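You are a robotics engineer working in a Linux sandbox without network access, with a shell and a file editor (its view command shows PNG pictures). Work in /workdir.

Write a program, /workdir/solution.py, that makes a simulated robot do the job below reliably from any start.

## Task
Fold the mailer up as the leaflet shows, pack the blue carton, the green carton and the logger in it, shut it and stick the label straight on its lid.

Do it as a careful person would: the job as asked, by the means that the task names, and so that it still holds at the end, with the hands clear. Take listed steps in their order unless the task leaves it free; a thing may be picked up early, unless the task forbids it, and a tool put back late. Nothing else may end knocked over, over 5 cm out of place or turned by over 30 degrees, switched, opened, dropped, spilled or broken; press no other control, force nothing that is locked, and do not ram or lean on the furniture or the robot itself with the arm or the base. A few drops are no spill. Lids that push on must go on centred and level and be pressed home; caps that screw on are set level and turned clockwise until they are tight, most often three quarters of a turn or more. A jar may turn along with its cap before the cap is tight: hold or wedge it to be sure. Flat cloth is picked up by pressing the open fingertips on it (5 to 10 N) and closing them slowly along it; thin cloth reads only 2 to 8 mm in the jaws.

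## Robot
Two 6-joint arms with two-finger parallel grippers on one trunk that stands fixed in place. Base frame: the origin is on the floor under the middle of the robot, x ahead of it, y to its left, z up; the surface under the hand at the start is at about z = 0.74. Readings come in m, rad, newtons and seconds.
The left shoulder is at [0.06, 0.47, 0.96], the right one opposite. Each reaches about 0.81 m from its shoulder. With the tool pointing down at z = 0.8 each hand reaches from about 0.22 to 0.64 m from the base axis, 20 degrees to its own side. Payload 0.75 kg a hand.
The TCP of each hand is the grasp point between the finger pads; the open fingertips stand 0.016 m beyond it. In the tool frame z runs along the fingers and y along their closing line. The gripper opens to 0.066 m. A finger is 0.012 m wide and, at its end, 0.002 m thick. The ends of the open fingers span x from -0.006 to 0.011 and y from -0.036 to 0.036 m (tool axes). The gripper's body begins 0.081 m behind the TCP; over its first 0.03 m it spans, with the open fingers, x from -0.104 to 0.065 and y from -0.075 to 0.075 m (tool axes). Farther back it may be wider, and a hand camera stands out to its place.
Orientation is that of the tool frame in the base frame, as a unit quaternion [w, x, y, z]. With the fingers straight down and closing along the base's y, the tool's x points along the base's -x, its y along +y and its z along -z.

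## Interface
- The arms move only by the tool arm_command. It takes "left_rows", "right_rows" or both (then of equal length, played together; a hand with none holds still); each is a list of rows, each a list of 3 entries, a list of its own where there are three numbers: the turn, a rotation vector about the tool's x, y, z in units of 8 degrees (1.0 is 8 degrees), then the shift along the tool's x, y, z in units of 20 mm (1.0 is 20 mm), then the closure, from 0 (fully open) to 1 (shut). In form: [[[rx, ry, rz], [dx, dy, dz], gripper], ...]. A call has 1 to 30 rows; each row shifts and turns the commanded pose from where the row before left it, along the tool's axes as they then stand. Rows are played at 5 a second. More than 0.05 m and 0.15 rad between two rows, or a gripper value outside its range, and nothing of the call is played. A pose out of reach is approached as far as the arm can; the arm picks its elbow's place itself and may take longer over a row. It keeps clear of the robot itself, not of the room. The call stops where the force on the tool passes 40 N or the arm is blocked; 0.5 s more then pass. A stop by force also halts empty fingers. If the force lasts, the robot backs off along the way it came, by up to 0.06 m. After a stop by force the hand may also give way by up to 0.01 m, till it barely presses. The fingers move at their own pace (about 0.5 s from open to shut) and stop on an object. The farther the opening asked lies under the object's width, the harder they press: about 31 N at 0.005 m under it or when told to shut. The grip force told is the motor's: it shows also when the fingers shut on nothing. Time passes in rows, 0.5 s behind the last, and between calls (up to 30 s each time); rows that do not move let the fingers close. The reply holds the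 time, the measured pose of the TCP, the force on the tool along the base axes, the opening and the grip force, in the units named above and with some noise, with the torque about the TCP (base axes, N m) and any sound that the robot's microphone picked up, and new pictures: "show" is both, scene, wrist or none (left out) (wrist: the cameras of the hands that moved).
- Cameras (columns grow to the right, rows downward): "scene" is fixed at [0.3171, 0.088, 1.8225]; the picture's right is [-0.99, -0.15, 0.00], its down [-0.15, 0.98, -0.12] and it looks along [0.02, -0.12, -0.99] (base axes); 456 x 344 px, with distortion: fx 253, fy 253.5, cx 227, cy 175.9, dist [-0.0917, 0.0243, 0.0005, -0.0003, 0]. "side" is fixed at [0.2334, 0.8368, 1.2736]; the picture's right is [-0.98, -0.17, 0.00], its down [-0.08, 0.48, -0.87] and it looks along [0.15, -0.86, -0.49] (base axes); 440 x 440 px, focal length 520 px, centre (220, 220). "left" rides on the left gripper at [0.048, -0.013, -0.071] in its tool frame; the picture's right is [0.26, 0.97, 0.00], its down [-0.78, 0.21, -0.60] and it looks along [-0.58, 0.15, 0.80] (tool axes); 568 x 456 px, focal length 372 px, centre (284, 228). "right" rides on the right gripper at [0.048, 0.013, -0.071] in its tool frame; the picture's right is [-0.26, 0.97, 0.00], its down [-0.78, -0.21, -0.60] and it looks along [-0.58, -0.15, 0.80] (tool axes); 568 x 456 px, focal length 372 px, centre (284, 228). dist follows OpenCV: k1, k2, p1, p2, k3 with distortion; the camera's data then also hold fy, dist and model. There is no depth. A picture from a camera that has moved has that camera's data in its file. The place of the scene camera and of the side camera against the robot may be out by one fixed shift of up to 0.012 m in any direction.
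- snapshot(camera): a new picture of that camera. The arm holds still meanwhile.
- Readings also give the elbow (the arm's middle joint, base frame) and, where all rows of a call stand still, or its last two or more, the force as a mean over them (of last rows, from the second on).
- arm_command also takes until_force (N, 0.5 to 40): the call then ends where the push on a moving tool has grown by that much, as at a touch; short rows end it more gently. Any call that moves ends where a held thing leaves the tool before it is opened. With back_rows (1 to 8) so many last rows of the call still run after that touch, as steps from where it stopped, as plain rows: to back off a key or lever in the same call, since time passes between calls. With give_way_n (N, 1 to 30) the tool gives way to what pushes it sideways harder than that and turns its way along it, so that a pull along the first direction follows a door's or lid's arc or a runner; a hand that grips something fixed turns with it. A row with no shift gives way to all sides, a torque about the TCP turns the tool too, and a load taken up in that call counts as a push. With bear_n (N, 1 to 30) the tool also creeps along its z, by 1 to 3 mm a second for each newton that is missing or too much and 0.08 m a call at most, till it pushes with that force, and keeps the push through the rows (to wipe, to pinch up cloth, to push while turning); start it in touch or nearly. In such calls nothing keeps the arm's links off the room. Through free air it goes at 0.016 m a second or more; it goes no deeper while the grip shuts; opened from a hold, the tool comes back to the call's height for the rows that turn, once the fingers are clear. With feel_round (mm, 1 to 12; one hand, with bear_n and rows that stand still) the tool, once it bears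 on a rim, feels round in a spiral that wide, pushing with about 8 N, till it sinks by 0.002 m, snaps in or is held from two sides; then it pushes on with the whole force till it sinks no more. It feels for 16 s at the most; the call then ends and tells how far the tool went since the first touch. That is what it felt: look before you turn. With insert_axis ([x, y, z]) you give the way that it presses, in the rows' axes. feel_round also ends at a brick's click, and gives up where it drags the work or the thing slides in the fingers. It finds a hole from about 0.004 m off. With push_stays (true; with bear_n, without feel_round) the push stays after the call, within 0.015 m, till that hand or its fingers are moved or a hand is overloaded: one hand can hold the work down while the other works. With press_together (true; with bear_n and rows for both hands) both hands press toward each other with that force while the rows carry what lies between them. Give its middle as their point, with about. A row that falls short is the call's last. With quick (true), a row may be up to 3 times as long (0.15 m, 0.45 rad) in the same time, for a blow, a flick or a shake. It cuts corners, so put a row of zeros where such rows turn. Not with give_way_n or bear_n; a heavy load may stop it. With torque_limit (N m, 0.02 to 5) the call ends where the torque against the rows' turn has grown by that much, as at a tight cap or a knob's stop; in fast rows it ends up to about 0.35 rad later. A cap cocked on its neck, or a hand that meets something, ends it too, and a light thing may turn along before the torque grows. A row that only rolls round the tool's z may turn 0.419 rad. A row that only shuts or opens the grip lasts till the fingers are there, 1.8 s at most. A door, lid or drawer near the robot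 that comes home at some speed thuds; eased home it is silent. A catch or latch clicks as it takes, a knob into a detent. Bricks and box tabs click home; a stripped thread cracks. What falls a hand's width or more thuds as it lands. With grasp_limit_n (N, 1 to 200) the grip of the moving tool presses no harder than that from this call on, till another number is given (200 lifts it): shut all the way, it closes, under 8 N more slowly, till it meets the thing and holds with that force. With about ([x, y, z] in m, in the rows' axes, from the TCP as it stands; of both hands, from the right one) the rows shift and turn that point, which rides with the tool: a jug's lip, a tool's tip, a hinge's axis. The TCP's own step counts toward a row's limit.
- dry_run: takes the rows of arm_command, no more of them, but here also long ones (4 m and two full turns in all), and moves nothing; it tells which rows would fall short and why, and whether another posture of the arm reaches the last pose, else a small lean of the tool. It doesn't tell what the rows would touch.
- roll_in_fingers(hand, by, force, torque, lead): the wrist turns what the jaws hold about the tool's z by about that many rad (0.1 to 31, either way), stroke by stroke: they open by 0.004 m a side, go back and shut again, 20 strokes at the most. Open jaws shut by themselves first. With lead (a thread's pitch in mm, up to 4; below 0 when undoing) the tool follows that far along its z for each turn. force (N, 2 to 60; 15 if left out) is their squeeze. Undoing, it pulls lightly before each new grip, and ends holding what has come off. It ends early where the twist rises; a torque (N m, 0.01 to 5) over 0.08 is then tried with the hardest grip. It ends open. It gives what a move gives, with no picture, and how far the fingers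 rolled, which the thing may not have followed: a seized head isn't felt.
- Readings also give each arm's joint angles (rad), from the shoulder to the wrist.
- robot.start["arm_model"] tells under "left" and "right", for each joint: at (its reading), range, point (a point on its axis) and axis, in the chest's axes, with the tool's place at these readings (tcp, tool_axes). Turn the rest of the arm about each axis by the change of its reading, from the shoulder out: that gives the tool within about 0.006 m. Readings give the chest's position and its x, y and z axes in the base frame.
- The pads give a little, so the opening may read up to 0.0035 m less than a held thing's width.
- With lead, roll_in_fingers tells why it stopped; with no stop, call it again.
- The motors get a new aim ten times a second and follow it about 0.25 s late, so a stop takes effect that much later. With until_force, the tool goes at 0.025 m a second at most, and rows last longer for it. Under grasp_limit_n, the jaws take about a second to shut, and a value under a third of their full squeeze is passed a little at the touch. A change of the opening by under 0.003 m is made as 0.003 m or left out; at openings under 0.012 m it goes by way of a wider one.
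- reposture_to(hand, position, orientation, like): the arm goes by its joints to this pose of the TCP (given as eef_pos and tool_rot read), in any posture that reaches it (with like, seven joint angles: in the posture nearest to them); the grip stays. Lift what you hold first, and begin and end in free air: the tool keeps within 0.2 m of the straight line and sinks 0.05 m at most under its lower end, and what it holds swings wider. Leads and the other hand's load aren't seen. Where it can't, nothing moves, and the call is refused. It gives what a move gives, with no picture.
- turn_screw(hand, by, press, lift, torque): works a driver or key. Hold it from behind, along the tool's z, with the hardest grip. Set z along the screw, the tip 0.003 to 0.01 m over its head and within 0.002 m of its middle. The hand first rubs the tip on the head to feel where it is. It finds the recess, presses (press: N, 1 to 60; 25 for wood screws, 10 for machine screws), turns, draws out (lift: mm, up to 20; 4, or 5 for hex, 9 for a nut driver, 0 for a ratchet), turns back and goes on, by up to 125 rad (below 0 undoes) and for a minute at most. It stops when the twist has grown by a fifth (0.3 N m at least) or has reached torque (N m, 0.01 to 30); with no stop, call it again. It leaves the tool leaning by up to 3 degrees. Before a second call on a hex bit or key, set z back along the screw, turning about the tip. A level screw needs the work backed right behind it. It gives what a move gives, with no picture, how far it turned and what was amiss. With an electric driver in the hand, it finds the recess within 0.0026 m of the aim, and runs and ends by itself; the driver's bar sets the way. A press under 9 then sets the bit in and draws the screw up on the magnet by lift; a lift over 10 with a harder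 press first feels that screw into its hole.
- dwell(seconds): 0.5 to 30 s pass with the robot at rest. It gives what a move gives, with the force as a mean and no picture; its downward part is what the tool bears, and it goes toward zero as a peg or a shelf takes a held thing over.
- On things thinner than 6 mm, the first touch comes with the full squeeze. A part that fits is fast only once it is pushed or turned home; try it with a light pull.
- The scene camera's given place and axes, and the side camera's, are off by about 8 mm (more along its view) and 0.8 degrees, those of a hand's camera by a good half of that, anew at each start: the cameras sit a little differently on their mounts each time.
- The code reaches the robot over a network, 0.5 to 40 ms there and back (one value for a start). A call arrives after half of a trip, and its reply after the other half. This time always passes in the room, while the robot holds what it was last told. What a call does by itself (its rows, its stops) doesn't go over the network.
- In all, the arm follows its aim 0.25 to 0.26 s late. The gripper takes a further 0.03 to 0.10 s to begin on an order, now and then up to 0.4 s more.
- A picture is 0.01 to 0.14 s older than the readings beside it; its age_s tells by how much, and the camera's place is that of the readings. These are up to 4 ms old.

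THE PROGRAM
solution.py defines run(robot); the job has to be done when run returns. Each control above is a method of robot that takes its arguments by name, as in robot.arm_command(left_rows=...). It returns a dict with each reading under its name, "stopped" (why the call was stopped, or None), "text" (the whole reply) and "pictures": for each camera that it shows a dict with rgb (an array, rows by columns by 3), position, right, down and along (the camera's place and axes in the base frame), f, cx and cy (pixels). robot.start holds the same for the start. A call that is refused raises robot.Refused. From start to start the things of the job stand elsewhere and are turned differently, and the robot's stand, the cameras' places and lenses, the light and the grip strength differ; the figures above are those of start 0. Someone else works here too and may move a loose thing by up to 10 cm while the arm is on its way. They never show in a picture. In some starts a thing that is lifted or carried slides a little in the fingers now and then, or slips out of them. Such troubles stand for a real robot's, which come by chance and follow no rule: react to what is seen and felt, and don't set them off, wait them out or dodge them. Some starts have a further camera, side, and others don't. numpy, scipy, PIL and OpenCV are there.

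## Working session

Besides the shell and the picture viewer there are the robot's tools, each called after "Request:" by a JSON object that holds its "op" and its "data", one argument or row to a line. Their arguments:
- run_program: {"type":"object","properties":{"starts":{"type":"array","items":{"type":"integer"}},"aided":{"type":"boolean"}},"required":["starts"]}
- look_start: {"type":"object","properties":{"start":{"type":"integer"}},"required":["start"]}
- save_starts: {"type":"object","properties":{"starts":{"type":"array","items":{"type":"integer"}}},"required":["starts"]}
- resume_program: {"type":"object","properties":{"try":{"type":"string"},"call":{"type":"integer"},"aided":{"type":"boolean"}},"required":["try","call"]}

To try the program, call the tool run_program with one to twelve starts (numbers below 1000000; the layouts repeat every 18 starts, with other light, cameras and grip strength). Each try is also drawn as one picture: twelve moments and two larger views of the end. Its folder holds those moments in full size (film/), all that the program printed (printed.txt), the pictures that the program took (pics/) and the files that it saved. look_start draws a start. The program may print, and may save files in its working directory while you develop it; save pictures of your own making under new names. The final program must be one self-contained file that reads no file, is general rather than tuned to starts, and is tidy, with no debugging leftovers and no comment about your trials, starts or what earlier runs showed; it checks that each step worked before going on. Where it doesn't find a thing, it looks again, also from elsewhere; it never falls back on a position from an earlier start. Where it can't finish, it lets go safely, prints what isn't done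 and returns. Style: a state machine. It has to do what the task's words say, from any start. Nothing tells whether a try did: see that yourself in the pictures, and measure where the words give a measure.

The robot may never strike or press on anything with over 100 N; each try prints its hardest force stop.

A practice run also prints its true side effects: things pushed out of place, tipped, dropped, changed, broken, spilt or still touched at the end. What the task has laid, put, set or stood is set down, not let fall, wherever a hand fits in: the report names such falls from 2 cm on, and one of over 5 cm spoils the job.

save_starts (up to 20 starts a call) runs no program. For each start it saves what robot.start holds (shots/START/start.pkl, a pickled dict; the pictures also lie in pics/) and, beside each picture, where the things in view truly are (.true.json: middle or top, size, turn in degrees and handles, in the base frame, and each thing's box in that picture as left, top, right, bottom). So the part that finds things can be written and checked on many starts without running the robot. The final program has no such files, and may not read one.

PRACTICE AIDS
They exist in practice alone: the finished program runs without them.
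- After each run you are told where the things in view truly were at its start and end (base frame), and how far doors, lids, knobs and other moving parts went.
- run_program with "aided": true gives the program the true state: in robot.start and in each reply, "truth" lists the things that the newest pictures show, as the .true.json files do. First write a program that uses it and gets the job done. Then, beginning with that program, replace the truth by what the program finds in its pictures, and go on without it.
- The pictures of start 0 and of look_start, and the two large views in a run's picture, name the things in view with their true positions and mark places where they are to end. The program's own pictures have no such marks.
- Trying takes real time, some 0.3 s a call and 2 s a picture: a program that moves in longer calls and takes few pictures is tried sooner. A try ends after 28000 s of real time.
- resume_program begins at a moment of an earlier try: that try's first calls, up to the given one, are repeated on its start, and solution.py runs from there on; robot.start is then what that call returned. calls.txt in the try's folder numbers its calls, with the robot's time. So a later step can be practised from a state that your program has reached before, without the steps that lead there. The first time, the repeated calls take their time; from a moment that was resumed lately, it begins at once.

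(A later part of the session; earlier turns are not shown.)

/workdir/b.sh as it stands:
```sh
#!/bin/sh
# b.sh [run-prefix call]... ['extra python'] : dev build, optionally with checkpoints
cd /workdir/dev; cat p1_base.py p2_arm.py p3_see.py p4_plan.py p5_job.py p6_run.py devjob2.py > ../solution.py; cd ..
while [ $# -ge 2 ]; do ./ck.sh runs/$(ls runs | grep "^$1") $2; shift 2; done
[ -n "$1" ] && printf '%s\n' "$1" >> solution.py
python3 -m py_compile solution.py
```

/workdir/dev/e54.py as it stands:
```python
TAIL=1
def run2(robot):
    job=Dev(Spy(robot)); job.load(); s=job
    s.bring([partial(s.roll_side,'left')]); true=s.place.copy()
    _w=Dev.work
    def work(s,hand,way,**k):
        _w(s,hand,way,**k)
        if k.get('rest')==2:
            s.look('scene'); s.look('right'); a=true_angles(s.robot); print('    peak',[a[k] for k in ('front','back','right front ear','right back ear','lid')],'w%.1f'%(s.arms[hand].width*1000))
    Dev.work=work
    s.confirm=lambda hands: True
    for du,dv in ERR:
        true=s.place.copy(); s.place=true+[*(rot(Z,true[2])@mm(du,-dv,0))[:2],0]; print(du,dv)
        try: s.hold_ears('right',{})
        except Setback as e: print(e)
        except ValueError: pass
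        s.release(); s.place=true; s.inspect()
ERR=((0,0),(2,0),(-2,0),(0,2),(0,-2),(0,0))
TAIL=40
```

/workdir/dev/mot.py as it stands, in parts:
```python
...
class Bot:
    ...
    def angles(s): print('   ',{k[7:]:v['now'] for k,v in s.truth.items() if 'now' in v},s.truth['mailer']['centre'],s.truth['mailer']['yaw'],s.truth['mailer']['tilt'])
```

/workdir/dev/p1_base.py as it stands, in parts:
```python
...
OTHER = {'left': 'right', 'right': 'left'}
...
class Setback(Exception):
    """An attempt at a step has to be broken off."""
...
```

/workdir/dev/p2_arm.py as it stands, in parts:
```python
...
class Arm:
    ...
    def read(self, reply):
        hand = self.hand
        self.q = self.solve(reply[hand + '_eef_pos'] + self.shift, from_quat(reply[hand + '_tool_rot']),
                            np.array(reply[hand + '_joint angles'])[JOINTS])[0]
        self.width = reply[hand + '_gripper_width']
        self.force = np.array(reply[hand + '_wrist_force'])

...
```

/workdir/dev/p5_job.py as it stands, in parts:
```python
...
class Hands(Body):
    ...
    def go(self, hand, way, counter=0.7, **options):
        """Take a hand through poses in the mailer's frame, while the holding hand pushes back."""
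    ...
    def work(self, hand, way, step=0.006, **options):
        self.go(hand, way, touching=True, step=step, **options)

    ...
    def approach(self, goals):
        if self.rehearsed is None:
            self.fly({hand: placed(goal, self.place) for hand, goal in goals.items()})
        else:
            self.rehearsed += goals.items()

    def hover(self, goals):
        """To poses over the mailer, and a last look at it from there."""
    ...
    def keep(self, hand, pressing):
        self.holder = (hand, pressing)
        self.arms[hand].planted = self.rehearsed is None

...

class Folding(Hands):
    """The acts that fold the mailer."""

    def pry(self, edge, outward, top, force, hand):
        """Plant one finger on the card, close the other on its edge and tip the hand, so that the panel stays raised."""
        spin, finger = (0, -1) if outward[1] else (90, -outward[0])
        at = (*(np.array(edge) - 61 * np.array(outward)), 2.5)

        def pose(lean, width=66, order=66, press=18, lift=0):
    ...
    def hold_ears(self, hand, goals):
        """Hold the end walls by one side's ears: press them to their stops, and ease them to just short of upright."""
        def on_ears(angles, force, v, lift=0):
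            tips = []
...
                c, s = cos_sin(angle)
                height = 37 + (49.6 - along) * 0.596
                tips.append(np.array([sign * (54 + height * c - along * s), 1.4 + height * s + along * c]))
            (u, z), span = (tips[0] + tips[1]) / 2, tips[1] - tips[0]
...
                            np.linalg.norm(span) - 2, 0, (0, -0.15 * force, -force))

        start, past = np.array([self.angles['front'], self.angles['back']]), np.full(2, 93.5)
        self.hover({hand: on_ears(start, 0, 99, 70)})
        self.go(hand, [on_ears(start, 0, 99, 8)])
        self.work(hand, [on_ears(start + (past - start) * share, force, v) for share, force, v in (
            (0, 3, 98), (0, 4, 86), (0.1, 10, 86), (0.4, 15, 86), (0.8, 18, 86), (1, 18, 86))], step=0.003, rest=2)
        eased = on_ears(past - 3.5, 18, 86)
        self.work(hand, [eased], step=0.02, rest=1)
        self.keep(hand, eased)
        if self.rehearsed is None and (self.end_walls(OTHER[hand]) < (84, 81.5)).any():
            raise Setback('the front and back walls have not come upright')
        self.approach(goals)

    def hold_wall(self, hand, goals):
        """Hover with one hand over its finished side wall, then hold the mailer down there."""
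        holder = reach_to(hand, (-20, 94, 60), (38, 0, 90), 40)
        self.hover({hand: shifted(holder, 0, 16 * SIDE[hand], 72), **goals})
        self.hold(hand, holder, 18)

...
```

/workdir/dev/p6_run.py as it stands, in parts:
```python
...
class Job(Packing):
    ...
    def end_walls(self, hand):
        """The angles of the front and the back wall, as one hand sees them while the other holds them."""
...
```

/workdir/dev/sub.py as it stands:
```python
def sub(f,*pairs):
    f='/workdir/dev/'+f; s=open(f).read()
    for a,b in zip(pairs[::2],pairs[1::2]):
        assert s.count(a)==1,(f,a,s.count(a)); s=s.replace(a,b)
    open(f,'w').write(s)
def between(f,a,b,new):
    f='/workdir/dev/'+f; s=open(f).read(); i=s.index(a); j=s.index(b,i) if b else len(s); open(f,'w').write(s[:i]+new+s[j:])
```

Request:
{"op": "resume_program", "data": {
  "try": "074_start59",
  "call": 359,
  "aided": true
}}

```text
start 59: the program ran to its end; ended at 826 s after 99 calls; force stops 0; side effects: none; picture: runs/085_start59/film.png
truly, at the start (base frame, m): mailer middle [0.283, 0.015, 0.741], turned -90.0 degrees; blue carton middle [0.377, 0.322, 0.763], turned -94.0 degrees; mailer inside top [0.287, 0.015, 0.743], turned -90.0 degrees; green carton middle [0.303, 0.328, 0.758], turned -94.0 degrees; logger middle [0.231, 0.334, 0.757], turned -94.0 degrees; label middle [0.35, -0.379, 0.815], turned -61.0 degrees; mailer right back ear middle [0.363, -0.101, 0.741], turned to 0.0 degrees (shut 90.0, open 0.0); sample board middle [0.303, 0.328, 0.744], turned -94.0 degrees; mailer right outer wall middle [0.283, -0.109, 0.741], turned to -0.0 degrees (shut 90.0, open 0.0); mailer back wall middle [0.364, 0.015, 0.741], turned to -0.0 degrees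 (shut 90.0, open 0.0); mailer right lid wing middle [0.445, -0.089, 0.741], turned to 0.0 degrees (shut 90.0, open 0.0); mailer right wall top middle [0.283, -0.14, 0.741], turned to 0.0 degrees (shut 90.0, open 0.0); mailer lid middle [0.444, 0.016, 0.741], turned to -0.0 degrees (shut 90.0, open 0.0); mailer right inner wall middle [0.284, -0.17, 0.741], turned to 0.0 degrees (shut 90.0, open 0.0); mailer right front ear middle [0.203, -0.102, 0.741], turned to -0.0 degrees (shut 90.0, open 0.0); mailer left inner wall middle [0.282, 0.199, 0.741], turned to 0.0 degrees (shut 90.0, open 0.0)
truly, at the end (base frame, m): mailer middle [0.453, 0.002, 0.741], turned -101.0 degrees; blue carton middle [0.377, 0.322, 0.763], turned -94.0 degrees; mailer inside top [0.457, 0.001, 0.743], turned -101.0 degrees; green carton middle [0.303, 0.328, 0.758], turned -94.0 degrees; logger middle [0.231, 0.334, 0.757], turned -94.0 degrees; label middle [0.35, -0.379, 0.815], turned -61.0 degrees; mailer right inner wall middle [0.424, -0.15, 0.807], turned to 15.5 degrees (shut 90.0, open 0.0); mailer right lid wing middle [0.51, -0.115, 0.847], turned to -1.4 degrees (shut 90.0, open 0.0); mailer left inner wall middle [0.483, 0.162, 0.799], turned to 15.2 degrees (shut 90.0, open 0.0); mailer right wall top middle [0.427, -0.134, 0.782], turned to 0.6 degrees (shut 90.0, open 0.0); mailer left lid wing middle [0.548, 0.09, 0.847], turned to 0.3 degrees (shut 90.0, open 0.0); mailer left wall top middle [0.479, 0.143, 0.776], turned to 0.7 degrees (shut 90.0, open 0.0); mailer left front ear middle [0.434, 0.104, 0.772], turned to 80.6 degrees (shut 90.0, open 0.0); mailer right front ear middle [0.398, -0.086, 0.772], turned to 79.3 degrees (shut 90.0, open 0.0); mailer tuck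 flap middle [0.54, -0.014, 0.921], turned to 13.6 degrees (shut 90.0, open 0.0); mailer right outer wall middle [0.431, -0.112, 0.76], turned to 43.1 degrees (shut 90.0, open 0.0)
truly, parts that move: mailer right back ear turns from 90 (shut) to 0 (open) degrees: 0 at the start, 0 to 110.7 on the way, 79.4 at the end; mailer right outer wall turns from 90 (shut) to 0 (open) degrees: -0 at the start, -0 to 43.2 on the way, 43.1 at the end; mailer back wall turns from 90 (shut) to 0 (open) degrees: -0 at the start, -0 to 89.4 on the way, 77.4 at the end; mailer right lid wing turns from 90 (shut) to 0 (open) degrees: 0 at the start, -1.5 to 0.5 on the way, -1.4 at the end; mailer right wall top turns from 90 (shut) to 0 (open) degrees: 0 at the start, 0 to 0.6 on the way, 0.6 at the end; mailer lid turns from 90 (shut) to 0 (open) degrees: -0 at the start, -1.4 to 0.1 on the way, -0.1 at the end; mailer right inner wall turns from 90 (shut) to 0 (open) degrees: 0 at the start, 0 to 15.6 on the way, 15.5 at the end; mailer right front ear turns from 90 (shut) to 0 (open) degrees: -0 at the start, -0 to 100.3 on the way, 79.3 at the end
  drag [460. -10. -10.]
  [374]  | [458.4  -8.5  -8.6] [-0.3  0.9  0.4] 
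0 0
    peak [88.0, 88.8, 87.3, 93.1, -0.7] w31.0
  walls [86.5 84.3] [85.3, 85.0, 76.8, 80.6, 99.5, 90.5]
  [388] back=76(77) | [458.4  -6.9  -8.9] [0.7 0.4 0.1] 
2 0
    peak [87.1, 89.0, 89.7, 97.5, -0.7] w31.4
  walls [86.4 84.8] [85.4, 86.3, 76.8, 80.6, 107.0, 94.3]
  [402] front=77(77) Lo=43(43) | [457.7  -5.7  -9.1] [ 0.   0.6 -0.1] 
-2 0
    peak [92.1, 86.7, 93.3, 97.5, -1.0] w31.7
  walls [91.4 83.7] [90.3, 84.3, 76.8, 80.6, 107.5, 100.3]
  [416] Lo=42(38) | [456.   -3.5  -9.1] [ 0.3  0.8 -0.1] 
0 2
    peak [88.5, 87.1, 88.7, 99.6, -0.8] w31.0
  walls [87.4 82.5] [86.5, 83.4, 76.8, 80.6, 106.9, 92.1]
  [430]  | [454.5  -1.4  -9.7] [0.8 1.  0.3] 
0 -2
    peak [89.1, 87.4, 92.9, 101.8, -1.4] w30.7
  walls [88.2 83.2] [87.2, 84.5, 76.8, 80.6, 110.7, 97.1]
  [444]  | [453.3   1.3 -10.3] [ 0.5  0.7 -0.3] 
0 0
    peak [86.3, 89.4, 89.4, 92.6, -0.5] w30.4
  walls [84.9 84.4] [83.8, 85.7, 76.8, 80.6, 100.6, 93.2]
  [458]  | [452.6   2.3 -10.8] [-0.1  0.6  0.2]
```

```bash
cd /workdir; python3 - <<'E'
exec(open('/workdir/dev/sub.py').read())
between('p5_job.py',"        start, past = np.array([self.angles['front']","    def hold_wall","""        start, aim = np.array([self.angles['front'], self.angles['back']]), UPRIGHT + 3
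        self.hover({hand: on_ears(start, 0, 99, 70)})
        self.go(hand, [on_ears(start, 0, 99, 8)])
        self.work(hand, [on_ears(start + (aim - start) * share, force, v) for share, force, v in (
            (0, 3, 98), (0, 4, 86), (0.1, 10, 86), (0.4, 15, 86), (0.8, 18, 86), (1, 18, 86))], step=0.003, rest=1)
        for allowed in (1.5, 2, 3):
            self.keep(hand, on_ears(aim, 18, 86))
            lack = UPRIGHT - self.end_walls(OTHER[hand]) if self.rehearsed is None else np.zeros(2)
            if np.abs(lack).max() < allowed:
                return self.approach(goals)
            if lack.max() > 8 or allowed == 3:
                raise Setback('the front and back walls do not come upright')
            aim = aim + np.clip(lack, -3.5, 3.5)
            self.work(hand, [on_ears(aim, 18, 86)], step=0.02, rest=1)

""")
sub('p5_job.py','''"""Hold the end walls by one side's ears: press them to their stops, and ease them to just short of upright."""''',
'''"""Press on the upper edges of one side's ears till the end walls are seen to stand nearly upright."""''',
"class Folding(Hands):","UPRIGHT = np.array([88.5, 87.5])     # lower end walls block an inner wall with their ears, higher ones with their edges\n\n\nclass Folding(Hands):")
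E
sed -i 's/^ERR=.*/ERR=((2,0),(-2,0),(0,2),(-1,-2))/; s/k.get(.rest.)==2/False/' dev/e54.py
./b.sh 074_start57 361 074_start59 359 074_start65 374 "$(cat dev/e54.py)"
```

```text
(no output)
```

Request:
{"op": "resume_program", "data": {
  "try": "074_start59",
  "call": 359,
  "aided": true
}}

```text
start 59: the program ran to its end; ended at 792 s after 79 calls; force stops 0; side effects: none; picture: runs/086_start59/film.png
truly, at the start (base frame, m): mailer middle [0.283, 0.015, 0.741], turned -90.0 degrees; blue carton middle [0.377, 0.322, 0.763], turned -94.0 degrees; mailer inside top [0.287, 0.015, 0.743], turned -90.0 degrees; green carton middle [0.303, 0.328, 0.758], turned -94.0 degrees; logger middle [0.231, 0.334, 0.757], turned -94.0 degrees; label middle [0.35, -0.379, 0.815], turned -61.0 degrees; mailer right back ear middle [0.363, -0.101, 0.741], turned to 0.0 degrees (shut 90.0, open 0.0); sample board middle [0.303, 0.328, 0.744], turned -94.0 degrees; mailer right outer wall middle [0.283, -0.109, 0.741], turned to -0.0 degrees (shut 90.0, open 0.0); mailer back wall middle [0.364, 0.015, 0.741], turned to -0.0 degrees (shut 90.0, open 0.0); mailer right lid wing middle [0.445, -0.089, 0.741], turned to 0.0 degrees (shut 90.0, open 0.0); mailer right wall top middle [0.283, -0.14, 0.741], turned to 0.0 degrees (shut 90.0, open 0.0); mailer lid middle [0.444, 0.016, 0.741], turned to -0.0 degrees (shut 90.0, open 0.0); mailer right inner wall middle [0.284, -0.17, 0.741], turned to 0.0 degrees (shut 90.0, open 0.0); mailer right front ear middle [0.203, -0.102, 0.741], turned to -0.0 degrees (shut 90.0, open 0.0); mailer left inner wall middle [0.282, 0.199, 0.741], turned to 0.0 degrees (shut 90.0, open 0.0)
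truly, at the end (base frame, m): mailer middle [0.451, -0.007, 0.741], turned -101.0 degrees; blue carton middle [0.377, 0.322, 0.763], turned -94.0 degrees; mailer inside top [0.455, -0.008, 0.743], turned -101.0 degrees; green carton middle [0.303, 0.328, 0.758], turned -94.0 degrees; logger middle [0.231, 0.334, 0.757], turned -94.0 degrees; label middle [0.35, -0.379, 0.815], turned -61.0 degrees; mailer right inner wall middle [0.423, -0.159, 0.807], turned to 15.5 degrees (shut 90.0, open 0.0); mailer left inner wall middle [0.482, 0.152, 0.8], turned to 15.2 degrees (shut 90.0, open 0.0); mailer right lid wing middle [0.509, -0.124, 0.847], turned to -0.9 degrees (shut 90.0, open 0.0); mailer right wall top middle [0.426, -0.143, 0.782], turned to 0.6 degrees (shut 90.0, open 0.0); mailer left lid wing middle [0.548, 0.081, 0.847], turned to 0.3 degrees (shut 90.0, open 0.0); mailer left wall top middle [0.478, 0.133, 0.777], turned to 0.7 degrees (shut 90.0, open 0.0); mailer left front ear middle [0.433, 0.094, 0.772], turned to 80.6 degrees (shut 90.0, open 0.0); mailer right front ear middle [0.397, -0.095, 0.772], turned to 79.2 degrees (shut 90.0, open 0.0); mailer tuck flap middle [0.54, -0.024, 0.921], turned to 13.6 degrees (shut 90.0, open 0.0); mailer right outer wall middle [0.43, -0.121, 0.76], turned to 43.0 degrees (shut 90.0, open 0.0)
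truly, parts that move: mailer right back ear turns from 90 (shut) to 0 (open) degrees: 0 at the start, 0 to 99.4 on the way, 79.4 at the end; mailer right outer wall turns from 90 (shut) to 0 (open) degrees: -0 at the start, -0 to 43.2 on the way, 43 at the end; mailer back wall turns from 90 (shut) to 0 (open) degrees: -0 at the start, -0 to 89.5 on the way, 77.3 at the end; mailer right lid wing turns from 90 (shut) to 0 (open) degrees: 0 at the start, -1.7 to 0.5 on the way, -0.9 at the end; mailer right wall top turns from 90 (shut) to 0 (open) degrees: 0 at the start, 0 to 0.6 on the way, 0.6 at the end; mailer lid turns from 90 (shut) to 0 (open) degrees: -0 at the start, -1.5 to 0.1 on the way, -0.7 at the end; mailer right inner wall turns from 90 (shut) to 0 (open) degrees: 0 at the start, 0 to 15.6 on the way, 15.5 at the end; mailer right front ear turns from 90 (shut) to 0 (open) degrees: -0 at the start, -0 to 92.5 on the way, 79.2 at the end
  drag [460. -20. -10.]
  [374]  | [458.4 -17.8  -8.6] [-0.4  0.6  0.4] 
2 0
  walls [85.6 84.9] [84.8, 86.1, 76.8, 80.6, 93.9, 87.8]
  walls [87.9 88.7] [87.1, 89.5, 76.8, 80.6, 93.8, 88.2]
  [389] back=76(77) Lo=43(43) | [458.6 -16.5  -8.7] [0.9 0.9 0.3] 
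-2 0
  walls [91.4 84.2] [90.5, 85.9, 76.8, 80.6, 96.8, 89.5]
  walls [87.9 84. ] [87.0, 86.2, 76.8, 80.6, 97.1, 88.0]
  walls [77.9 82.7] [76.6, 84.9, 76.8, 80.6, 89.8, 79.2]
the front and back walls do not come upright
  [408] front=77(77) | [455.2 -13.2  -9.7] [0.5 0.1 0.3] 
0 2
  walls [88.3 85.4] [87.5, 87.5, 76.8, 80.6, 98.4, 92.3]
  walls [88.2 85.5] [87.4, 87.5, 76.8, 80.6, 98.3, 92.0]
  [423]  | [453.9 -11.2 -10.1] [ 0.2  0.2 -0.1] 
-1 -2
  walls [90.5 85.4] [89.4, 86.2, 76.8, 80.6, 99.4, 91.4]
  walls [88.4 86. ] [87.5, 87.0, 76.8, 80.6, 98.4, 89.4]
  [438]  | [451.4  -7.  -10.8] [0.7 0.3 0.2]
```

```bash
cd /workdir; ls; wc -l dev/p*.py; cat b.sh; cat dev/sub.py
```

```text
__pycache__
b.sh
ck.sh
dev
mk.sh
mkx.sh
pics
runs
shots
solution.py
start0
v
   177 dev/p1_base.py
   124 dev/p1_old.py
   141 dev/p1_v2.py
   259 dev/p2_arm.py
   189 dev/p2_old.py
   256 dev/p3_old.py
   448 dev/p3_see.py
   272 dev/p3_v1.py
   275 dev/p3_v2.py
   111 dev/p4_plan.py
   106 dev/p4_v2.py
   102 dev/p4_v3.py
   500 dev/p5_job.py
   453 dev/p5_v1.py
   458 dev/p5_v2.py
   472 dev/p5_v3.py
   486 dev/p5_v4.py
   426 dev/p6_run.py
   245 dev/p6_v1.py
   271 dev/p6_v2.py
   267 dev/p6_v3.py
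   404 dev/p6_v4.py
     5 dev/p7_main.py
  6447 total
#!/bin/sh
# b.sh [run-prefix call]... ['extra python'] : dev build, optionally with checkpoints
cd /workdir/dev; cat p1_base.py p2_arm.py p3_see.py p4_plan.py p5_job.py p6_run.py devjob2.py > ../solution.py; cd ..
while [ $# -ge 2 ]; do ./ck.sh runs/$(ls runs | grep "^$1") $2; shift 2; done
[ -n "$1" ] && printf '%s\n' "$1" >> solution.py
python3 -m py_compile solution.py
def sub(f,*pairs):
    f='/workdir/dev/'+f; s=open(f).read()
    for a,b in zip(pairs[::2],pairs[1::2]):
        assert s.count(a)==1,(f,a,s.count(a)); s=s.replace(a,b)
    open(f,'w').write(s)
def between(f,a,b,new):
    f='/workdir/dev/'+f; s=open(f).read(); i=s.index(a); j=s.index(b,i) if b else len(s); open(f,'w').write(s[:i]+new+s[j:])
```

```bash
cd /workdir; cat dev/p5_job.py
```

```text
# ---------------------------------------------------------------- handling

class Hands(Body):
    """Moves in the mailer's frame, one hand holding it down; they can be rehearsed to choose its place."""

    def __init__(self, robot):
        super().__init__(robot)
        self.place = self.room = self.holder = self.rehearsed = None
        self.attempt = 0
        self.angles = {name: 0.0 for name in BLANK if name != 'floor'}

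    def rolled(self, hand):
        return rolled(self.angles, hand)

    def rehearse(self, act):
        self.rehearsed = []
        act()
        poses, self.rehearsed, self.holder = self.rehearsed, None, None
        return poses

    def drive(self, ways, **options):
        if not self.move(ways, **options):
            raise Setback('a move was stopped')

    def go(self, hand, way, counter=0.7, **options):
        """Take a hand through poses in the mailer's frame, while the holding hand pushes back."""
        if self.rehearsed is not None:
            self.rehearsed += [(hand, pose) for pose in way]
            return
        ways = {hand: way}
        if self.holder and self.holder[0] != hand:
            other, held = self.holder
            if any(pose.push[:2].any() for pose in way) or self.arms[other].push[:2].any():
                ways[other] = [held._replace(push=held.push - counter * pose.push * [1, 1, 0]) for pose in way]
        self.drive({name: [placed(pose, self.place) for pose in poses] for name, poses in ways.items()}, **options)

    def work(self, hand, way, step=0.006, **options):
        self.go(hand, way, touching=True, step=step, **options)

    def fly(self, goals):
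        """Over everything on the table to poses in the base frame."""
        height = max(0.92, TABLE + folded(self.angles)[:, 2].max() + 0.05)
        for _ in range(2):
            if self.travel({hand: goal._replace(opening=0.0) if hand in self.loads else goal for hand, goal in goals.items()}, height):
                return
            if self.holder:
                break
            self.back_off()
        raise Setback('the way is blocked')

    def approach(self, goals):
        if self.rehearsed is None:
            self.fly({hand: placed(goal, self.place) for hand, goal in goals.items()})
        else:
            self.rehearsed += goals.items()

    def hover(self, goals):
        """To poses over the mailer, and a last look at it from there."""
        def arrive():
            self.fly({hand: placed(goals[hand], self.place) if hand in goals else aside(hand) for hand in HANDS})

        if self.rehearsed is not None:
            self.rehearsed += goals.items()
            return
        arrive()
        if not self.confirm(goals):
            before = self.place
            self.inspect()
            if apart(before, self.place) > 0.012:
                raise Setback('the mailer has moved')
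            arrive()

    def hold(self, hand, pose, force=16):
        self.go(hand, [shifted(pose, 0, 0, 11)])
        pressing = pose._replace(push=pose.push - force * Z)
        self.work(hand, [shifted(pose, 0, 0, 0), pressing], step=0.004)
        self.keep(hand, pressing)

    def keep(self, hand, pressing):
        self.holder = (hand, pressing)
        self.arms[hand].planted = self.rehearsed is None

    def release(self):
        (hand, held), self.holder = self.holder, None
        self.arms[hand].planted = False
        clear = shifted(held, 0, 0, 12)
        self.work(hand, [shifted(held, 0, 0, 0), clear, clear._replace(p=clear.p - 0.07 * clear.R[:, 2])], step=0.025)

    def wait(self, seconds=6):
        """A bent crease takes its set within a few seconds."""
        if self.rehearsed is None:
            self.take(self.robot.dwell(seconds=seconds))

    def fingertip(self, hand, finger=0):
        """Where a fingertip is, in the terms of reach_to."""
        arm = self.arms[hand]
        p, R = arm.pose()
        tip = p + R @ mm(2.3, SIDE[hand] * finger * (arm.width * 500 + 1), TIP * 1000)
        return 1000 * (tip - origin(self.place)) @ rot(Z, self.place[2]) * [1, SIDE[hand], 1]

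    def feel(self, hand, finger):
        return 0 if self.rehearsed is not None else self.fingertip(hand, finger)[2]

    def gauge(self, hand, low, high, trouble):
        """The opening in millimetres, which must lie within the bounds."""
        width = (low + high) / 2 if self.rehearsed is not None else self.arms[hand].width * 1000
        if not low <= width <= high:
            raise Setback(trouble)
        return width

    def back_off(self):
        """Ease off, open empty jaws a little and draw both hands back along their fingers."""
        self.holder = None
        self.loads = {hand: pose for hand, pose in self.loads.items() if self.arms[hand].width > pose.opening - 0.008}
        ways = {}
        for hand, arm in self.arms.items():
            arm.planted = False
            p, R = arm.pose()
            eased = Pose(p, R, 0.0 if hand in self.loads else min(OPEN, arm.width + 0.012))
            clear = eased._replace(p=arm.raised(p - 0.04 * R[:, 2], R, p[2] + 0.07)) if p[2] < 0.95 else eased
            ways[hand] = [eased] * 3 + [clear]
        self.move(ways, touching=True, step=0.015, grasp_limit_n=200)

    def bring(self, acts, later=None):
        """Choose one of the acts, and move the mailer to where that is within reach and clear of the other things."""
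        for _ in range(4):
            k, goal = self.room.choose([self.rehearse(act) for act in acts], self.place, self.angles,
                                       self.rehearse(later) if later else ())
            if goal is self.place or self.loads:
                break
            (self.drag if self.angles['front'] > 55 and self.angles['lid'] < 60 else self.slide)(goal)
            self.inspect()
        return acts[k]

    def easiest(self, choices, goal):
        """Of several sets of poses, the one that fits best both here and at the goal."""
        return min(choices, key=lambda poses: self.room.cost(list(poses.items()), [self.place, goal]).max())

    def slide(self, goal):
        """Press on the flat blank, or on the shut mailer's side walls, with both hands and slide it."""
        shut = self.angles['lid'] >= 60
        spots = [(0, 91, 59)] if shut else [(u, v, 3.3) for u in (50, 80, 20, 110, 150) for v in (80, 100, 120) if u < 110 or v < 120]
        poses = self.easiest([{hand: reach_to(hand, spot, (22, 5, 0)) for hand in HANDS} for spot in spots], goal)
        self.hover({hand: shifted(pose, 0, 0, 80) for hand, pose in poses.items()})
        start, force = self.place, 9

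        def at(hand, t, height=0, push=NO_PUSH):
            return placed(shifted(poses[hand], 0, 0, height), start + (goal - start) * t)._replace(push=push)

        self.drive({hand: [at(hand, 0, 11)] for hand in HANDS})
        self.drive({hand: [at(hand, 0), at(hand, 0, 0, -force * Z)] for hand in HANDS}, step=0.004, touching=True)
        ways = {hand: at(hand, 1).p - at(hand, 0).p for hand in HANDS}
        pulls = {hand: 0.3 * force * unit(way) for hand, way in ways.items()}
        for t in [*np.linspace(0, 1, 2 + int(max(map(np.linalg.norm, ways.values())) / 0.012))[1:], 1]:
            self.drive({hand: [at(hand, t, 0, pulls[hand] - force * Z)] for hand in HANDS}, step=0.005, touching=True)
            for hand, arm in self.arms.items():
                pull = (pulls[hand] + 0.5 * arm.burden()) * [1, 1, 0]
                pulls[hand] = pull * min(1, 0.7 * force / np.linalg.norm(pull))
        self.place = goal
        self.drive({hand: [at(hand, 1, 0, -force * Z), at(hand, 1), at(hand, 1, 70)] for hand in HANDS}, touching=True)

    def drag(self, goal):
        """Pinch the front wall and lead the mailer by it."""
        c, s = cos_sin(self.angles['front'])
        low = 39 if all(map(self.rolled, HANDS)) else 33

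        def grip(hand, out=0, opening=30, lift=0):
            at = (-54 - (low + out) * c, 45, 1.4 + (low + out) * s + lift)
            return reach_to(hand, at, (8, (90 - self.angles['front']) / 2, 90), opening)

        hand, = self.easiest([{hand: grip(hand)} for hand in HANDS], goal)
        self.hover({hand: grip(hand, 55)})
        self.go(hand, [grip(hand)], step=0.012)
        self.work(hand, [grip(hand, 0, 0)], rest=3)
        self.gauge(hand, 0.7, 6, 'the front wall is not between the fingers')
        self.drive({hand: [placed(grip(hand, 0, 0, 1.5), self.place + (goal - self.place) * t) for t in np.linspace(0, 1, 5)]},
                   step=0.01, rest=2)
        self.place = goal
        self.work(hand, [grip(hand, 0, 0), grip(hand)], rest=2)
        self.go(hand, [grip(hand, 60)])


def aside(hand):
    """Drawn back over the robot's own stand, out of the scene camera's way."""
    return placed(reach_to(hand, (145, 235, 250), (0, 0, 80), 66), (0, 0, 0))


def lid_point(lid, along, tuck=0, beyond=0, off=0):
    """(u, z) of a point on the lid, or beyond its far crease on the tuck flap, and off its outer face."""
    c, s = cos_sin(lid)
    point = np.array([54 - along * s, 56.3 + along * c])
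    c, s = cos_sin(lid + tuck)
    return point + beyond * np.array([-s, c]) + off * np.array([c, s])


UPRIGHT = np.array([88.5, 87.5])     # lower end walls block an inner wall with their ears, higher ones with their edges


class Folding(Hands):
    """The acts that fold the mailer."""

    def pry(self, edge, outward, top, force, hand):
        """Plant one finger on the card, close the other on its edge and tip the hand, so that the panel stays raised."""
        spin, finger = (0, -1) if outward[1] else (90, -outward[0])
        at = (*(np.array(edge) - 61 * np.array(outward)), 2.5)

        def pose(lean, width=66, order=66, press=18, lift=0):
            return reach_to(hand, np.add(at, lift * Z), (lean * outward[1], -lean * outward[0], spin), width, finger,
                            (0, 0, -press))._replace(opening=order / 1000)

        self.hover({hand: pose(0, press=0, lift=75)})
        self.go(hand, [pose(5.5, press=0, lift=14)])
        self.work(hand, [pose(5.5, press=press, lift=3.7) for press in (0, 12)], step=0.004)
        table = self.feel(hand, -finger)
        self.work(hand, [pose(5.5, press=0, lift=6), pose(0, press=0, lift=4), pose(0, press=0), pose(0, press=12)], step=0.004)
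        skim = np.degrees(np.clip(self.feel(hand, finger) - table, 2, 3.4) / 68) - 0.3     # the free fingertip just clears the table
        level = skim - 0.3
        self.work(hand, [pose(level)], rest=1)
        level += np.clip(skim - np.degrees((self.feel(hand, finger) - self.feel(hand, -finger)) / 68), -0.5, 0.5)
        self.work(hand, [pose(level), pose(level, 63, 60), pose(level, 60.5, 52)], rest=4, grasp_limit_n=force)
        width = self.gauge(hand, 55, 65, 'the finger missed the edge')
        way = [pose(level - t, width - 7 * (1 - cos_sin(t)[0]), 46) for t in (1, 2, 3, 4, 7, top / 2, top)]
        self.work(hand, way, turn=0.04, rest=15)
        eased = way[-1]._replace(push=way[-1].push / 2)
        opened = eased._replace(opening=OPEN)
        self.work(hand, [eased, opened], rest=1)
        self.work(hand, [shifted(opened, 0, 0, 0), shifted(opened, 0, 0, 70)], step=0.025, grasp_limit_n=200)

    def raise_front(self, hand):
        """Sweep the pried front wall up and past upright with a finger's pad."""
        other, start = OTHER[hand], np.clip(self.angles['front'], 12, 70)
        holder = reach_to(other, (20, 58, 3), (0, 0, 0), 66)

        def pad(u, z, push=(0, 0, 0)):
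            return reach_to(hand, (u, 70, z), (25, 7, 90), 66, -1, push)

        def on_edge(angle):
            c, s = cos_sin(angle)
            return pad(-51 - 54.8 * c, 7 + 54.8 * max(0, s - 0.34) * (0.9 if angle < 50 else 0.8), (5, 0, 2 * (angle > 25)))

        def on_face(angle):
            c, s = cos_sin(angle)
            return pad(-54 - 40 * c - 1.4 * s, 1.4 + 40 * s - 1.4 * c + 3 * (angle > 100), (3 * s, 0, 3 * c))

        self.hover({hand: pad(-118, 90), other: shifted(holder, 0, 0, 100)})
        self.hold(other, holder)
        self.go(hand, [pad(-118, 40), pad(-116, 7)])
        self.work(hand, [shifted(on_edge(start), 0, 0, 0)] + [on_edge(a) for a in (start, 32, 42, 55) if a >= start], step=0.004)
        self.work(hand, [on_face(a) for a in (70, 80, 90, 100, 110, 118, 125, 131, 137)])
        self.wait()
        self.go(hand, [pad(-54, 45), pad(-78, 45), pad(-82, 100)])
        self.release()

    def raise_back(self, hand):
        """Carry the lid over by the side edge of its tuck flap; the back wall goes with it."""
        other, start = OTHER[hand], self.angles['back']

        def edge(angle, out=0, push=0):
            radius, v, lean, swing = (np.interp(angle, (0, 8, 25, 60, 90, 120, 142), row) for row in (
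                (186, 186, 184, 182, 176, 170, 165), (74, 66, 54, 52, 52, 52, 52),
                (42, 50, 62, 62, 58, 45, 35), (0, 0, 0, -8, -15, -18, -20)))
            c, s = cos_sin(angle)
            return reach_to(hand, (54 + radius * c, v + out, 1.4 + radius * s), (lean, 0, 0, swing), 66, 1, (0, -push, 0))

        def sweep(*angles):
            self.work(hand, [edge(a, push=np.interp(a, (8, 30), (2, 0))) for a in angles], step=0.015)

        def under(v, z, push=(0, 0, 0)):
            return reach_to(hand, (240, v, z), (42, 0, 0), 66, 1, push)

        beside = reach_to(other, (-10, 185, 3), (10, 0, -90), 66)
        if start < 25:
            floor = reach_to(other, (-5, 30, 3), (15, 0, -90), 30)
            self.hover({hand: under(92, 90), other: shifted(floor, 0, 0, 110)})
            self.hold(other, floor)
            self.go(hand, [under(92, 10)])
            self.work(hand, [under(90, 2), under(90, 1, (0, 0, -3))], step=0.002)
            z = np.clip(self.feel(hand, 1), -1.5, 4) + 1
            self.work(hand, [under(90, z), under(74, z), under(74, z, (0, -2, 0))], step=0.004)
            sweep(4, 8, 16, 25, 36, 48, 60, 70, 78)
            self.wait(4)
            sweep(66, 54, 42, 30)
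            self.release()
            self.go(other, [shifted(floor, 0, 20 * SIDE[other], 110), shifted(beside, 0, 0, 110)])
        else:
            self.hover({hand: shifted(edge(start - 12, 110), 0, 0, 40), other: shifted(beside, 0, 0, 110)})
            self.go(hand, [edge(start - 12, 70), edge(start - 12)])
        self.hold(other, beside)
        sweep(*(a for a in (40, 50, 60, 70, 80, 90, 100, 110, 120, 130, 141) if a > start - 12))
        self.wait()
        sweep(130, 118, 106, 94, 82, 70, 64)
        self.go(hand, [shifted(edge(64, 138), 0, 0, 20)])
        self.release()

    def fold_ear(self, wall, hand):
        """Push an ear round past its place with a fingertip."""
        back = wall == 'back'
        sign, other = (1 if back else -1), OTHER[hand]
        c, s = cos_sin(self.angles[wall])
        inward, hinge = np.array([-sign * s, 0, c]), np.array([sign * (54 + 24 * c), 92.4, 1.4 + 24 * s])

        def finger(angle, out=0, up=0):
            c, s = cos_sin(angle)
            at = hinge + np.interp(angle, (0, 90, 150), (41, 38, 34)) * (c * Y + s * inward) + \
                np.interp(angle, (0, 90), (2, 6)) * (s * Y - c * inward) + [0, out, up]
            if not back:
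                return reach_to(hand, at, (10, np.interp(angle, (0, 60), (-6, 0)), 90), 0, 1)
            tilt = (np.interp(angle, (25, 60, 90), (30, 16, 12)), np.interp(angle, (0, 30, 60, 100), (0, 4, 12, 17)), 90)
            return reach_to(hand, at, tilt, np.interp(angle, (40, 90), (66, 30)), 1)

        first, peak = (-22, 136) if back else (-50, 132)
        holder = reach_to(other, (-7, 112, 3), (0, 19, 0), 66)
        self.hover({other: shifted(holder, 0, 0, 110), hand: finger(first, 45 if back else 10, 90)})
        self.hold(other, holder)
        self.go(hand, [finger(first, 45, 15), finger(first, 20)] if back else [finger(first, 10)])
        peak += 5 * self.attempt
        self.work(hand, [finger(a) for a in (*range(first, 30, 13), *range(30, peak - 3, 8), peak)], step=0.012)
        self.wait()
        self.work(hand, [finger(a) for a in (120, 105, 90, 75, 58)], step=0.012)
        self.go(hand, [finger(58, 30, 45), finger(58, 35, 80)])
        self.release()

    def raise_side(self, hand):
        """Slip a finger under the pried side flap and lift it."""
        other = OTHER[hand]

        def under(v, z, push=0):
            return reach_to(hand, (-6, v, z), (32, 0, 0), 66, 1, (0, -push, 0))

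        def lift(angle):
            c, s = cos_sin(angle)
            radius = np.interp(angle, (0, 20, 60, 90), (107, 106, 98, 95))
            inward, upward = np.interp(angle, (20, 50), (2, 0)), np.interp(angle, (0, 10), (0, 1.4))
            return reach_to(hand, (-6, 95.8 + radius * c + 1.4 * s, radius * s),
                            (np.interp(angle, (20, 70), (32, 22)), np.interp(angle, (20, 70), (0, 10)), 0),
                            np.interp(angle, (50, 90), (66, 35)), 1, (0, -inward * c - upward * s, upward * c - inward * s))

        holder = reach_to(other, (-10, 45, 3), (0, 3, -90), 40)
        self.hover({other: shifted(holder, 0, 0, 110), hand: under(218, 90)})
        self.hold(other, holder)
        self.go(hand, [under(218, 12)])
        self.work(hand, [under(218, 4), under(204, 4, 1)], step=0.003)
        self.work(hand, [lift(a) for a in (4, 8, 14, 20, 30, 40, 50, 60, 70, 80, 90, 96)])
        self.wait(5)
        self.go(hand, [reach_to(hand, (-6, v, z), (22, 10, 0), 35, 1)
                       for v, z in ((130, 88), (170, 70), (190, 75), (235, 85), (235, 140))], step=0.012)
        self.release()

    def hold_ears(self, hand, goals):
        """Press on the upper edges of one side's ears till the end walls are seen to stand nearly upright."""
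        def on_ears(angles, force, v, lift=0):
            tips = []
            for sign, angle, along in zip((-1, 1), angles, (41, 28)):
                c, s = cos_sin(angle)
                height = 37 + (49.6 - along) * 0.596
                tips.append(np.array([sign * (54 + height * c - along * s), 1.4 + height * s + along * c]))
            (u, z), span = (tips[0] + tips[1]) / 2, tips[1] - tips[0]
            return reach_to(hand, (u, v, z + lift), (20, 0, -85, np.degrees(np.arctan2(span[1], span[0]))),
                            np.linalg.norm(span) - 2, 0, (0, -0.15 * force, -force))

        start, aim = np.array([self.angles['front'], self.angles['back']]), UPRIGHT + 3
        self.hover({hand: on_ears(start, 0, 99, 70)})
        self.go(hand, [on_ears(start, 0, 99, 8)])
        self.work(hand, [on_ears(start + (aim - start) * share, force, v) for share, force, v in (
            (0, 3, 98), (0, 4, 86), (0.1, 10, 86), (0.4, 15, 86), (0.8, 18, 86), (1, 18, 86))], step=0.003, rest=1)
        for allowed in (1.5, 2, 3):
            self.keep(hand, on_ears(aim, 18, 86))
            lack = UPRIGHT - self.end_walls(OTHER[hand]) if self.rehearsed is None else np.zeros(2)
            if np.abs(lack).max() < allowed:
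                return self.approach(goals)
            if lack.max() > 8 or allowed == 3:
                raise Setback('the front and back walls do not come upright')
            aim = aim + np.clip(lack, -3.5, 3.5)
            self.work(hand, [on_ears(aim, 18, 86)], step=0.02, rest=1)

    def hold_wall(self, hand, goals):
        """Hover with one hand over its finished side wall, then hold the mailer down there."""
        holder = reach_to(hand, (-20, 94, 60), (38, 0, 90), 40)
        self.hover({hand: shifted(holder, 0, 16 * SIDE[hand], 72), **goals})
        self.hold(hand, holder, 18)

    def roll_side(self, hand):
        """Stand a side wall up, roll its inner wall over the ears and pinch the two together."""
        other = OTHER[hand]

        def outside(v, z, push=0):
            return reach_to(hand, (-16, v, z), (30, 10, 0), 52, -1, (0, -push, 0))

        def over(angle):
            c, s = cos_sin(angle)
            radius = np.interp(angle, (0, 90, 120, 160), (38, 38, 40, 43))
            v = np.interp(angle, (20, 100), (95.8, 89.2)) - radius * s + 2.4 * c
            z = np.interp(angle, (20, 100), (62, 56)) + radius * c + 2.4 * s
            lean = np.interp(angle, (70, 90, 120, 150, 160), (30, 25, 10, -4, -10))
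            backing = np.interp(angle, (60, 85), (103, 98)) + max(0, -np.tan(np.radians(lean))) * (57 - z)
            opening = np.clip((backing - v) / cos_sin(lean)[0] - 2, 0, 66) if angle > 55 else 52
            push = (0, -3 * max(c, 0) - np.interp(angle, (60, 90, 130), (0, 1.5, 0)), -3 * s - np.interp(angle, (120, 150), (0, 2)))
            return reach_to(hand, (np.interp(angle, (90, 150), (-16, -9)), v, z),
                            (lean, np.interp(angle, (0, 60, 90, 120), (10, 13, 17, 24)), 0), opening, -1, push)

        def pinch(v, z, width, order, force=0):
            return reach_to(hand, (-9, v, z), (-10, 24, 0), width, 1, (0, 0, -force))._replace(opening=order / 1000)

        def behind(v, z, lean, push=0):
            return reach_to(hand, (-16, v, z), (lean, 17, 0), 66, 1, (0, -push, 0))

        hooked = self.angles[hand + ' top'] + self.angles[hand + ' inner'] > 50
        hold, self.clicks = self.hold_wall if self.rolled(other) else self.hold_ears, 0
        if hooked:
            hold(other, {hand: behind(165, 100, 40)})
            self.go(hand, [behind(165, 50, 40), behind(150, 30, 40)])
            self.work(hand, [behind(128, 35, 40, 1), behind(112, 42, 33, 2), behind(100, 45, 25, 2)])
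        else:
            hold(other, {hand: outside(190, 120)})
            self.go(hand, [outside(190, 100), outside(185, 62)])
            self.work(hand, [outside(150, 90), outside(125, 94, 2)], step=0.008)
        self.work(hand, [over(a) for a in (0, 15, 30, 45, *range(60, 161, 10)) if a >= 80 * hooked], counter=0.6)
        self.work(hand, [pinch(*row) for row in ((104, 21, 28, 26), (103, 20, 23, 18), (102, 19, 17, 10), (101, 18, 11, 0))], rest=3)
        self.work(hand, [pinch(102, 18, 12, 0), pinch(102, 16, 12, 0, 18)], rest=3, grasp_limit_n=10)
        self.work(hand, [pinch(*row) for row in ((102, 16, 12, 12, 5), (104, 16, 16, 16, 2), (108, 20, 30, 30), (108, 24, 66, 66))],
                  grasp_limit_n=200)
        self.work(hand, [behind(104, 45, 25), behind(114, 44, 33), behind(132, 38, 40), behind(158, 42, 40), behind(165, 100, 40)], step=0.012)
        self.release()

    def lock_side(self, hand):
        """Press on a rolled wall's top till its tabs click into the floor."""
        def top(z, force=0):
            return reach_to(hand, (-12, 91, z), (10, 10, 90), 0, 0, (0, 0, -force))

        self.hover({hand: top(110)})
        self.go(hand, [top(67)])
        self.work(hand, [top(58), top(58, 22 + 2 * self.attempt)], step=0.003, rest=2)
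        self.work(hand, [top(58), top(120)], step=0.025)

    def fold_wing(self, hand):
        """Pinch a wing of the upright lid and turn it about its crease."""
        name = hand + ' wing'
        R, t = panel_poses({**self.angles, name: 0})['lid']
        hinge, axis = R @ BLANK[name][1] + t, R @ BLANK[name][2]
        lid = self.angles['back'] + self.angles['lid'] - 90

        def grip(angle, opening=0, up=0):
            u, z = lid_point(lid, 68 + up)
            return turned(reach_to(hand, (u, 113.4, z), (12, 0, 90, lid), opening), hinge, rot(axis, angle))

        start = np.clip(self.angles[name], 0, 90)
        self.hold_wall(OTHER[hand], {hand: grip(start, 40, 60)})
        self.go(hand, [grip(start, 40)], step=0.015)
        self.work(hand, [grip(start)], rest=3)
        self.gauge(hand, 0.7, 6, 'the wing is not between the fingers')
        self.work(hand, [grip(a) for a in np.linspace(start, 152 + 4 * self.attempt, 11)], step=0.025)
        self.wait()
        self.work(hand, [grip(a) for a in (130, 115, 100, 84)] + [grip(84, 25)], step=0.025, rest=2)
        self.go(hand, [grip(84, 25, 60)])
        self.release()

    def fold_tuck(self, hand):
        """Pinch the tuck flap and bend it over, while the lid leans back to make room for the hand."""
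        def grip(lid, tuck, opening=0, beyond=22, push=0):
            u, z = lid_point(lid, 105.4, tuck, beyond)
            return reach_to(hand, (u, 25, z), (18, 0, 90, lid + tuck), opening, 0, (push, 0, 0))

        lid, tuck = self.angles['back'] + self.angles['lid'] - 90, self.angles['tuck']
        self.hold_wall(OTHER[hand], {hand: grip(lid, tuck, 44, 80)})
        self.go(hand, [grip(lid, tuck, 44)], step=0.015)
        self.work(hand, [grip(lid, tuck)], rest=3)
        self.gauge(hand, 0.7, 6, 'the tuck flap is not between the fingers')
        self.work(hand, [grip(lid + (-33 - lid) * t ** 1.2, tuck + (96 - tuck) * t, push=min(4, 8 * t))
                         for t in np.linspace(0, 1, 7)[1:]], step=0.012)
        self.wait()
        self.work(hand, [grip(-25, 80), grip(-12, 54), grip(-12, 54, 25)], step=0.015, rest=2)
        self.go(hand, [grip(-12, 54, 25, 75)])
        self.release()

    def shut_lid(self, hand):
        """Lead the lid down with a finger on the tuck flap, squeeze the flap in behind the front wall, and press the lid home."""
        def astride(lid, tuck, on_tuck=0, on_lid=0, squeeze=True, off=0):
            near, far = lid_point(lid, 105.4, tuck, 33, 1.4 + off), lid_point(lid, 80, off=1.4)
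            span = far - near
            push = -on_tuck * np.array(cos_sin(lid + tuck)) - on_lid * np.array(cos_sin(lid))
            swing, opening = (np.degrees(np.arctan2(span[1], span[0])), np.linalg.norm(span) - 2) if squeeze else (0, 55)
            return reach_to(hand, (near[0], 25, near[1]), (10, 0, 90, swing), opening, -1, (push[0], 0, push[1]))

        def on_lid(lid, swing, force, off=0):
            (u, z), (c, s) = lid_point(lid, 80, off=1.4 + off), cos_sin(lid)
            return reach_to(hand, (u, 25, z), (10, 0, 90, swing), 50, 1, (-force * c, 0, -force * s))

        lid, tuck = self.angles['back'] + self.angles['lid'] - 90, np.clip(self.angles['tuck'], 45, 80)
        self.hold_wall(OTHER[hand], {hand: astride(lid, tuck, squeeze=False, off=35)})
        self.go(hand, [astride(lid, tuck, squeeze=False, off=8)])
        self.work(hand, [astride(lid + (52 - lid) * t, tuck + (max(tuck, 66) - tuck) * t, 3, squeeze=False)
                         for t in np.linspace(0.2, 1, 5)], step=0.007)
        self.work(hand, [astride(*row) for row in ((52, 72, 4), (52, 80, 5), (52, 90, 5, 1), (53, 102, 6, 2), (55, 114, 6, 3),
                                                   (59, 114, 6, 3), (63, 113, 6, 3), (68, 110, 6, 3))], step=0.005, rest=2)
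        self.work(hand, [on_lid(*row) for row in ((68, 38, 3), (68, 10, 3), (75, 5, 4), (83, 0, 4), (90, 0, 5), (91, 0, 8))], step=0.005)
        self.wait()
        self.work(hand, [on_lid(90, 0, 0), on_lid(90, 0, 0, 80)], step=0.02)
        self.release()
```

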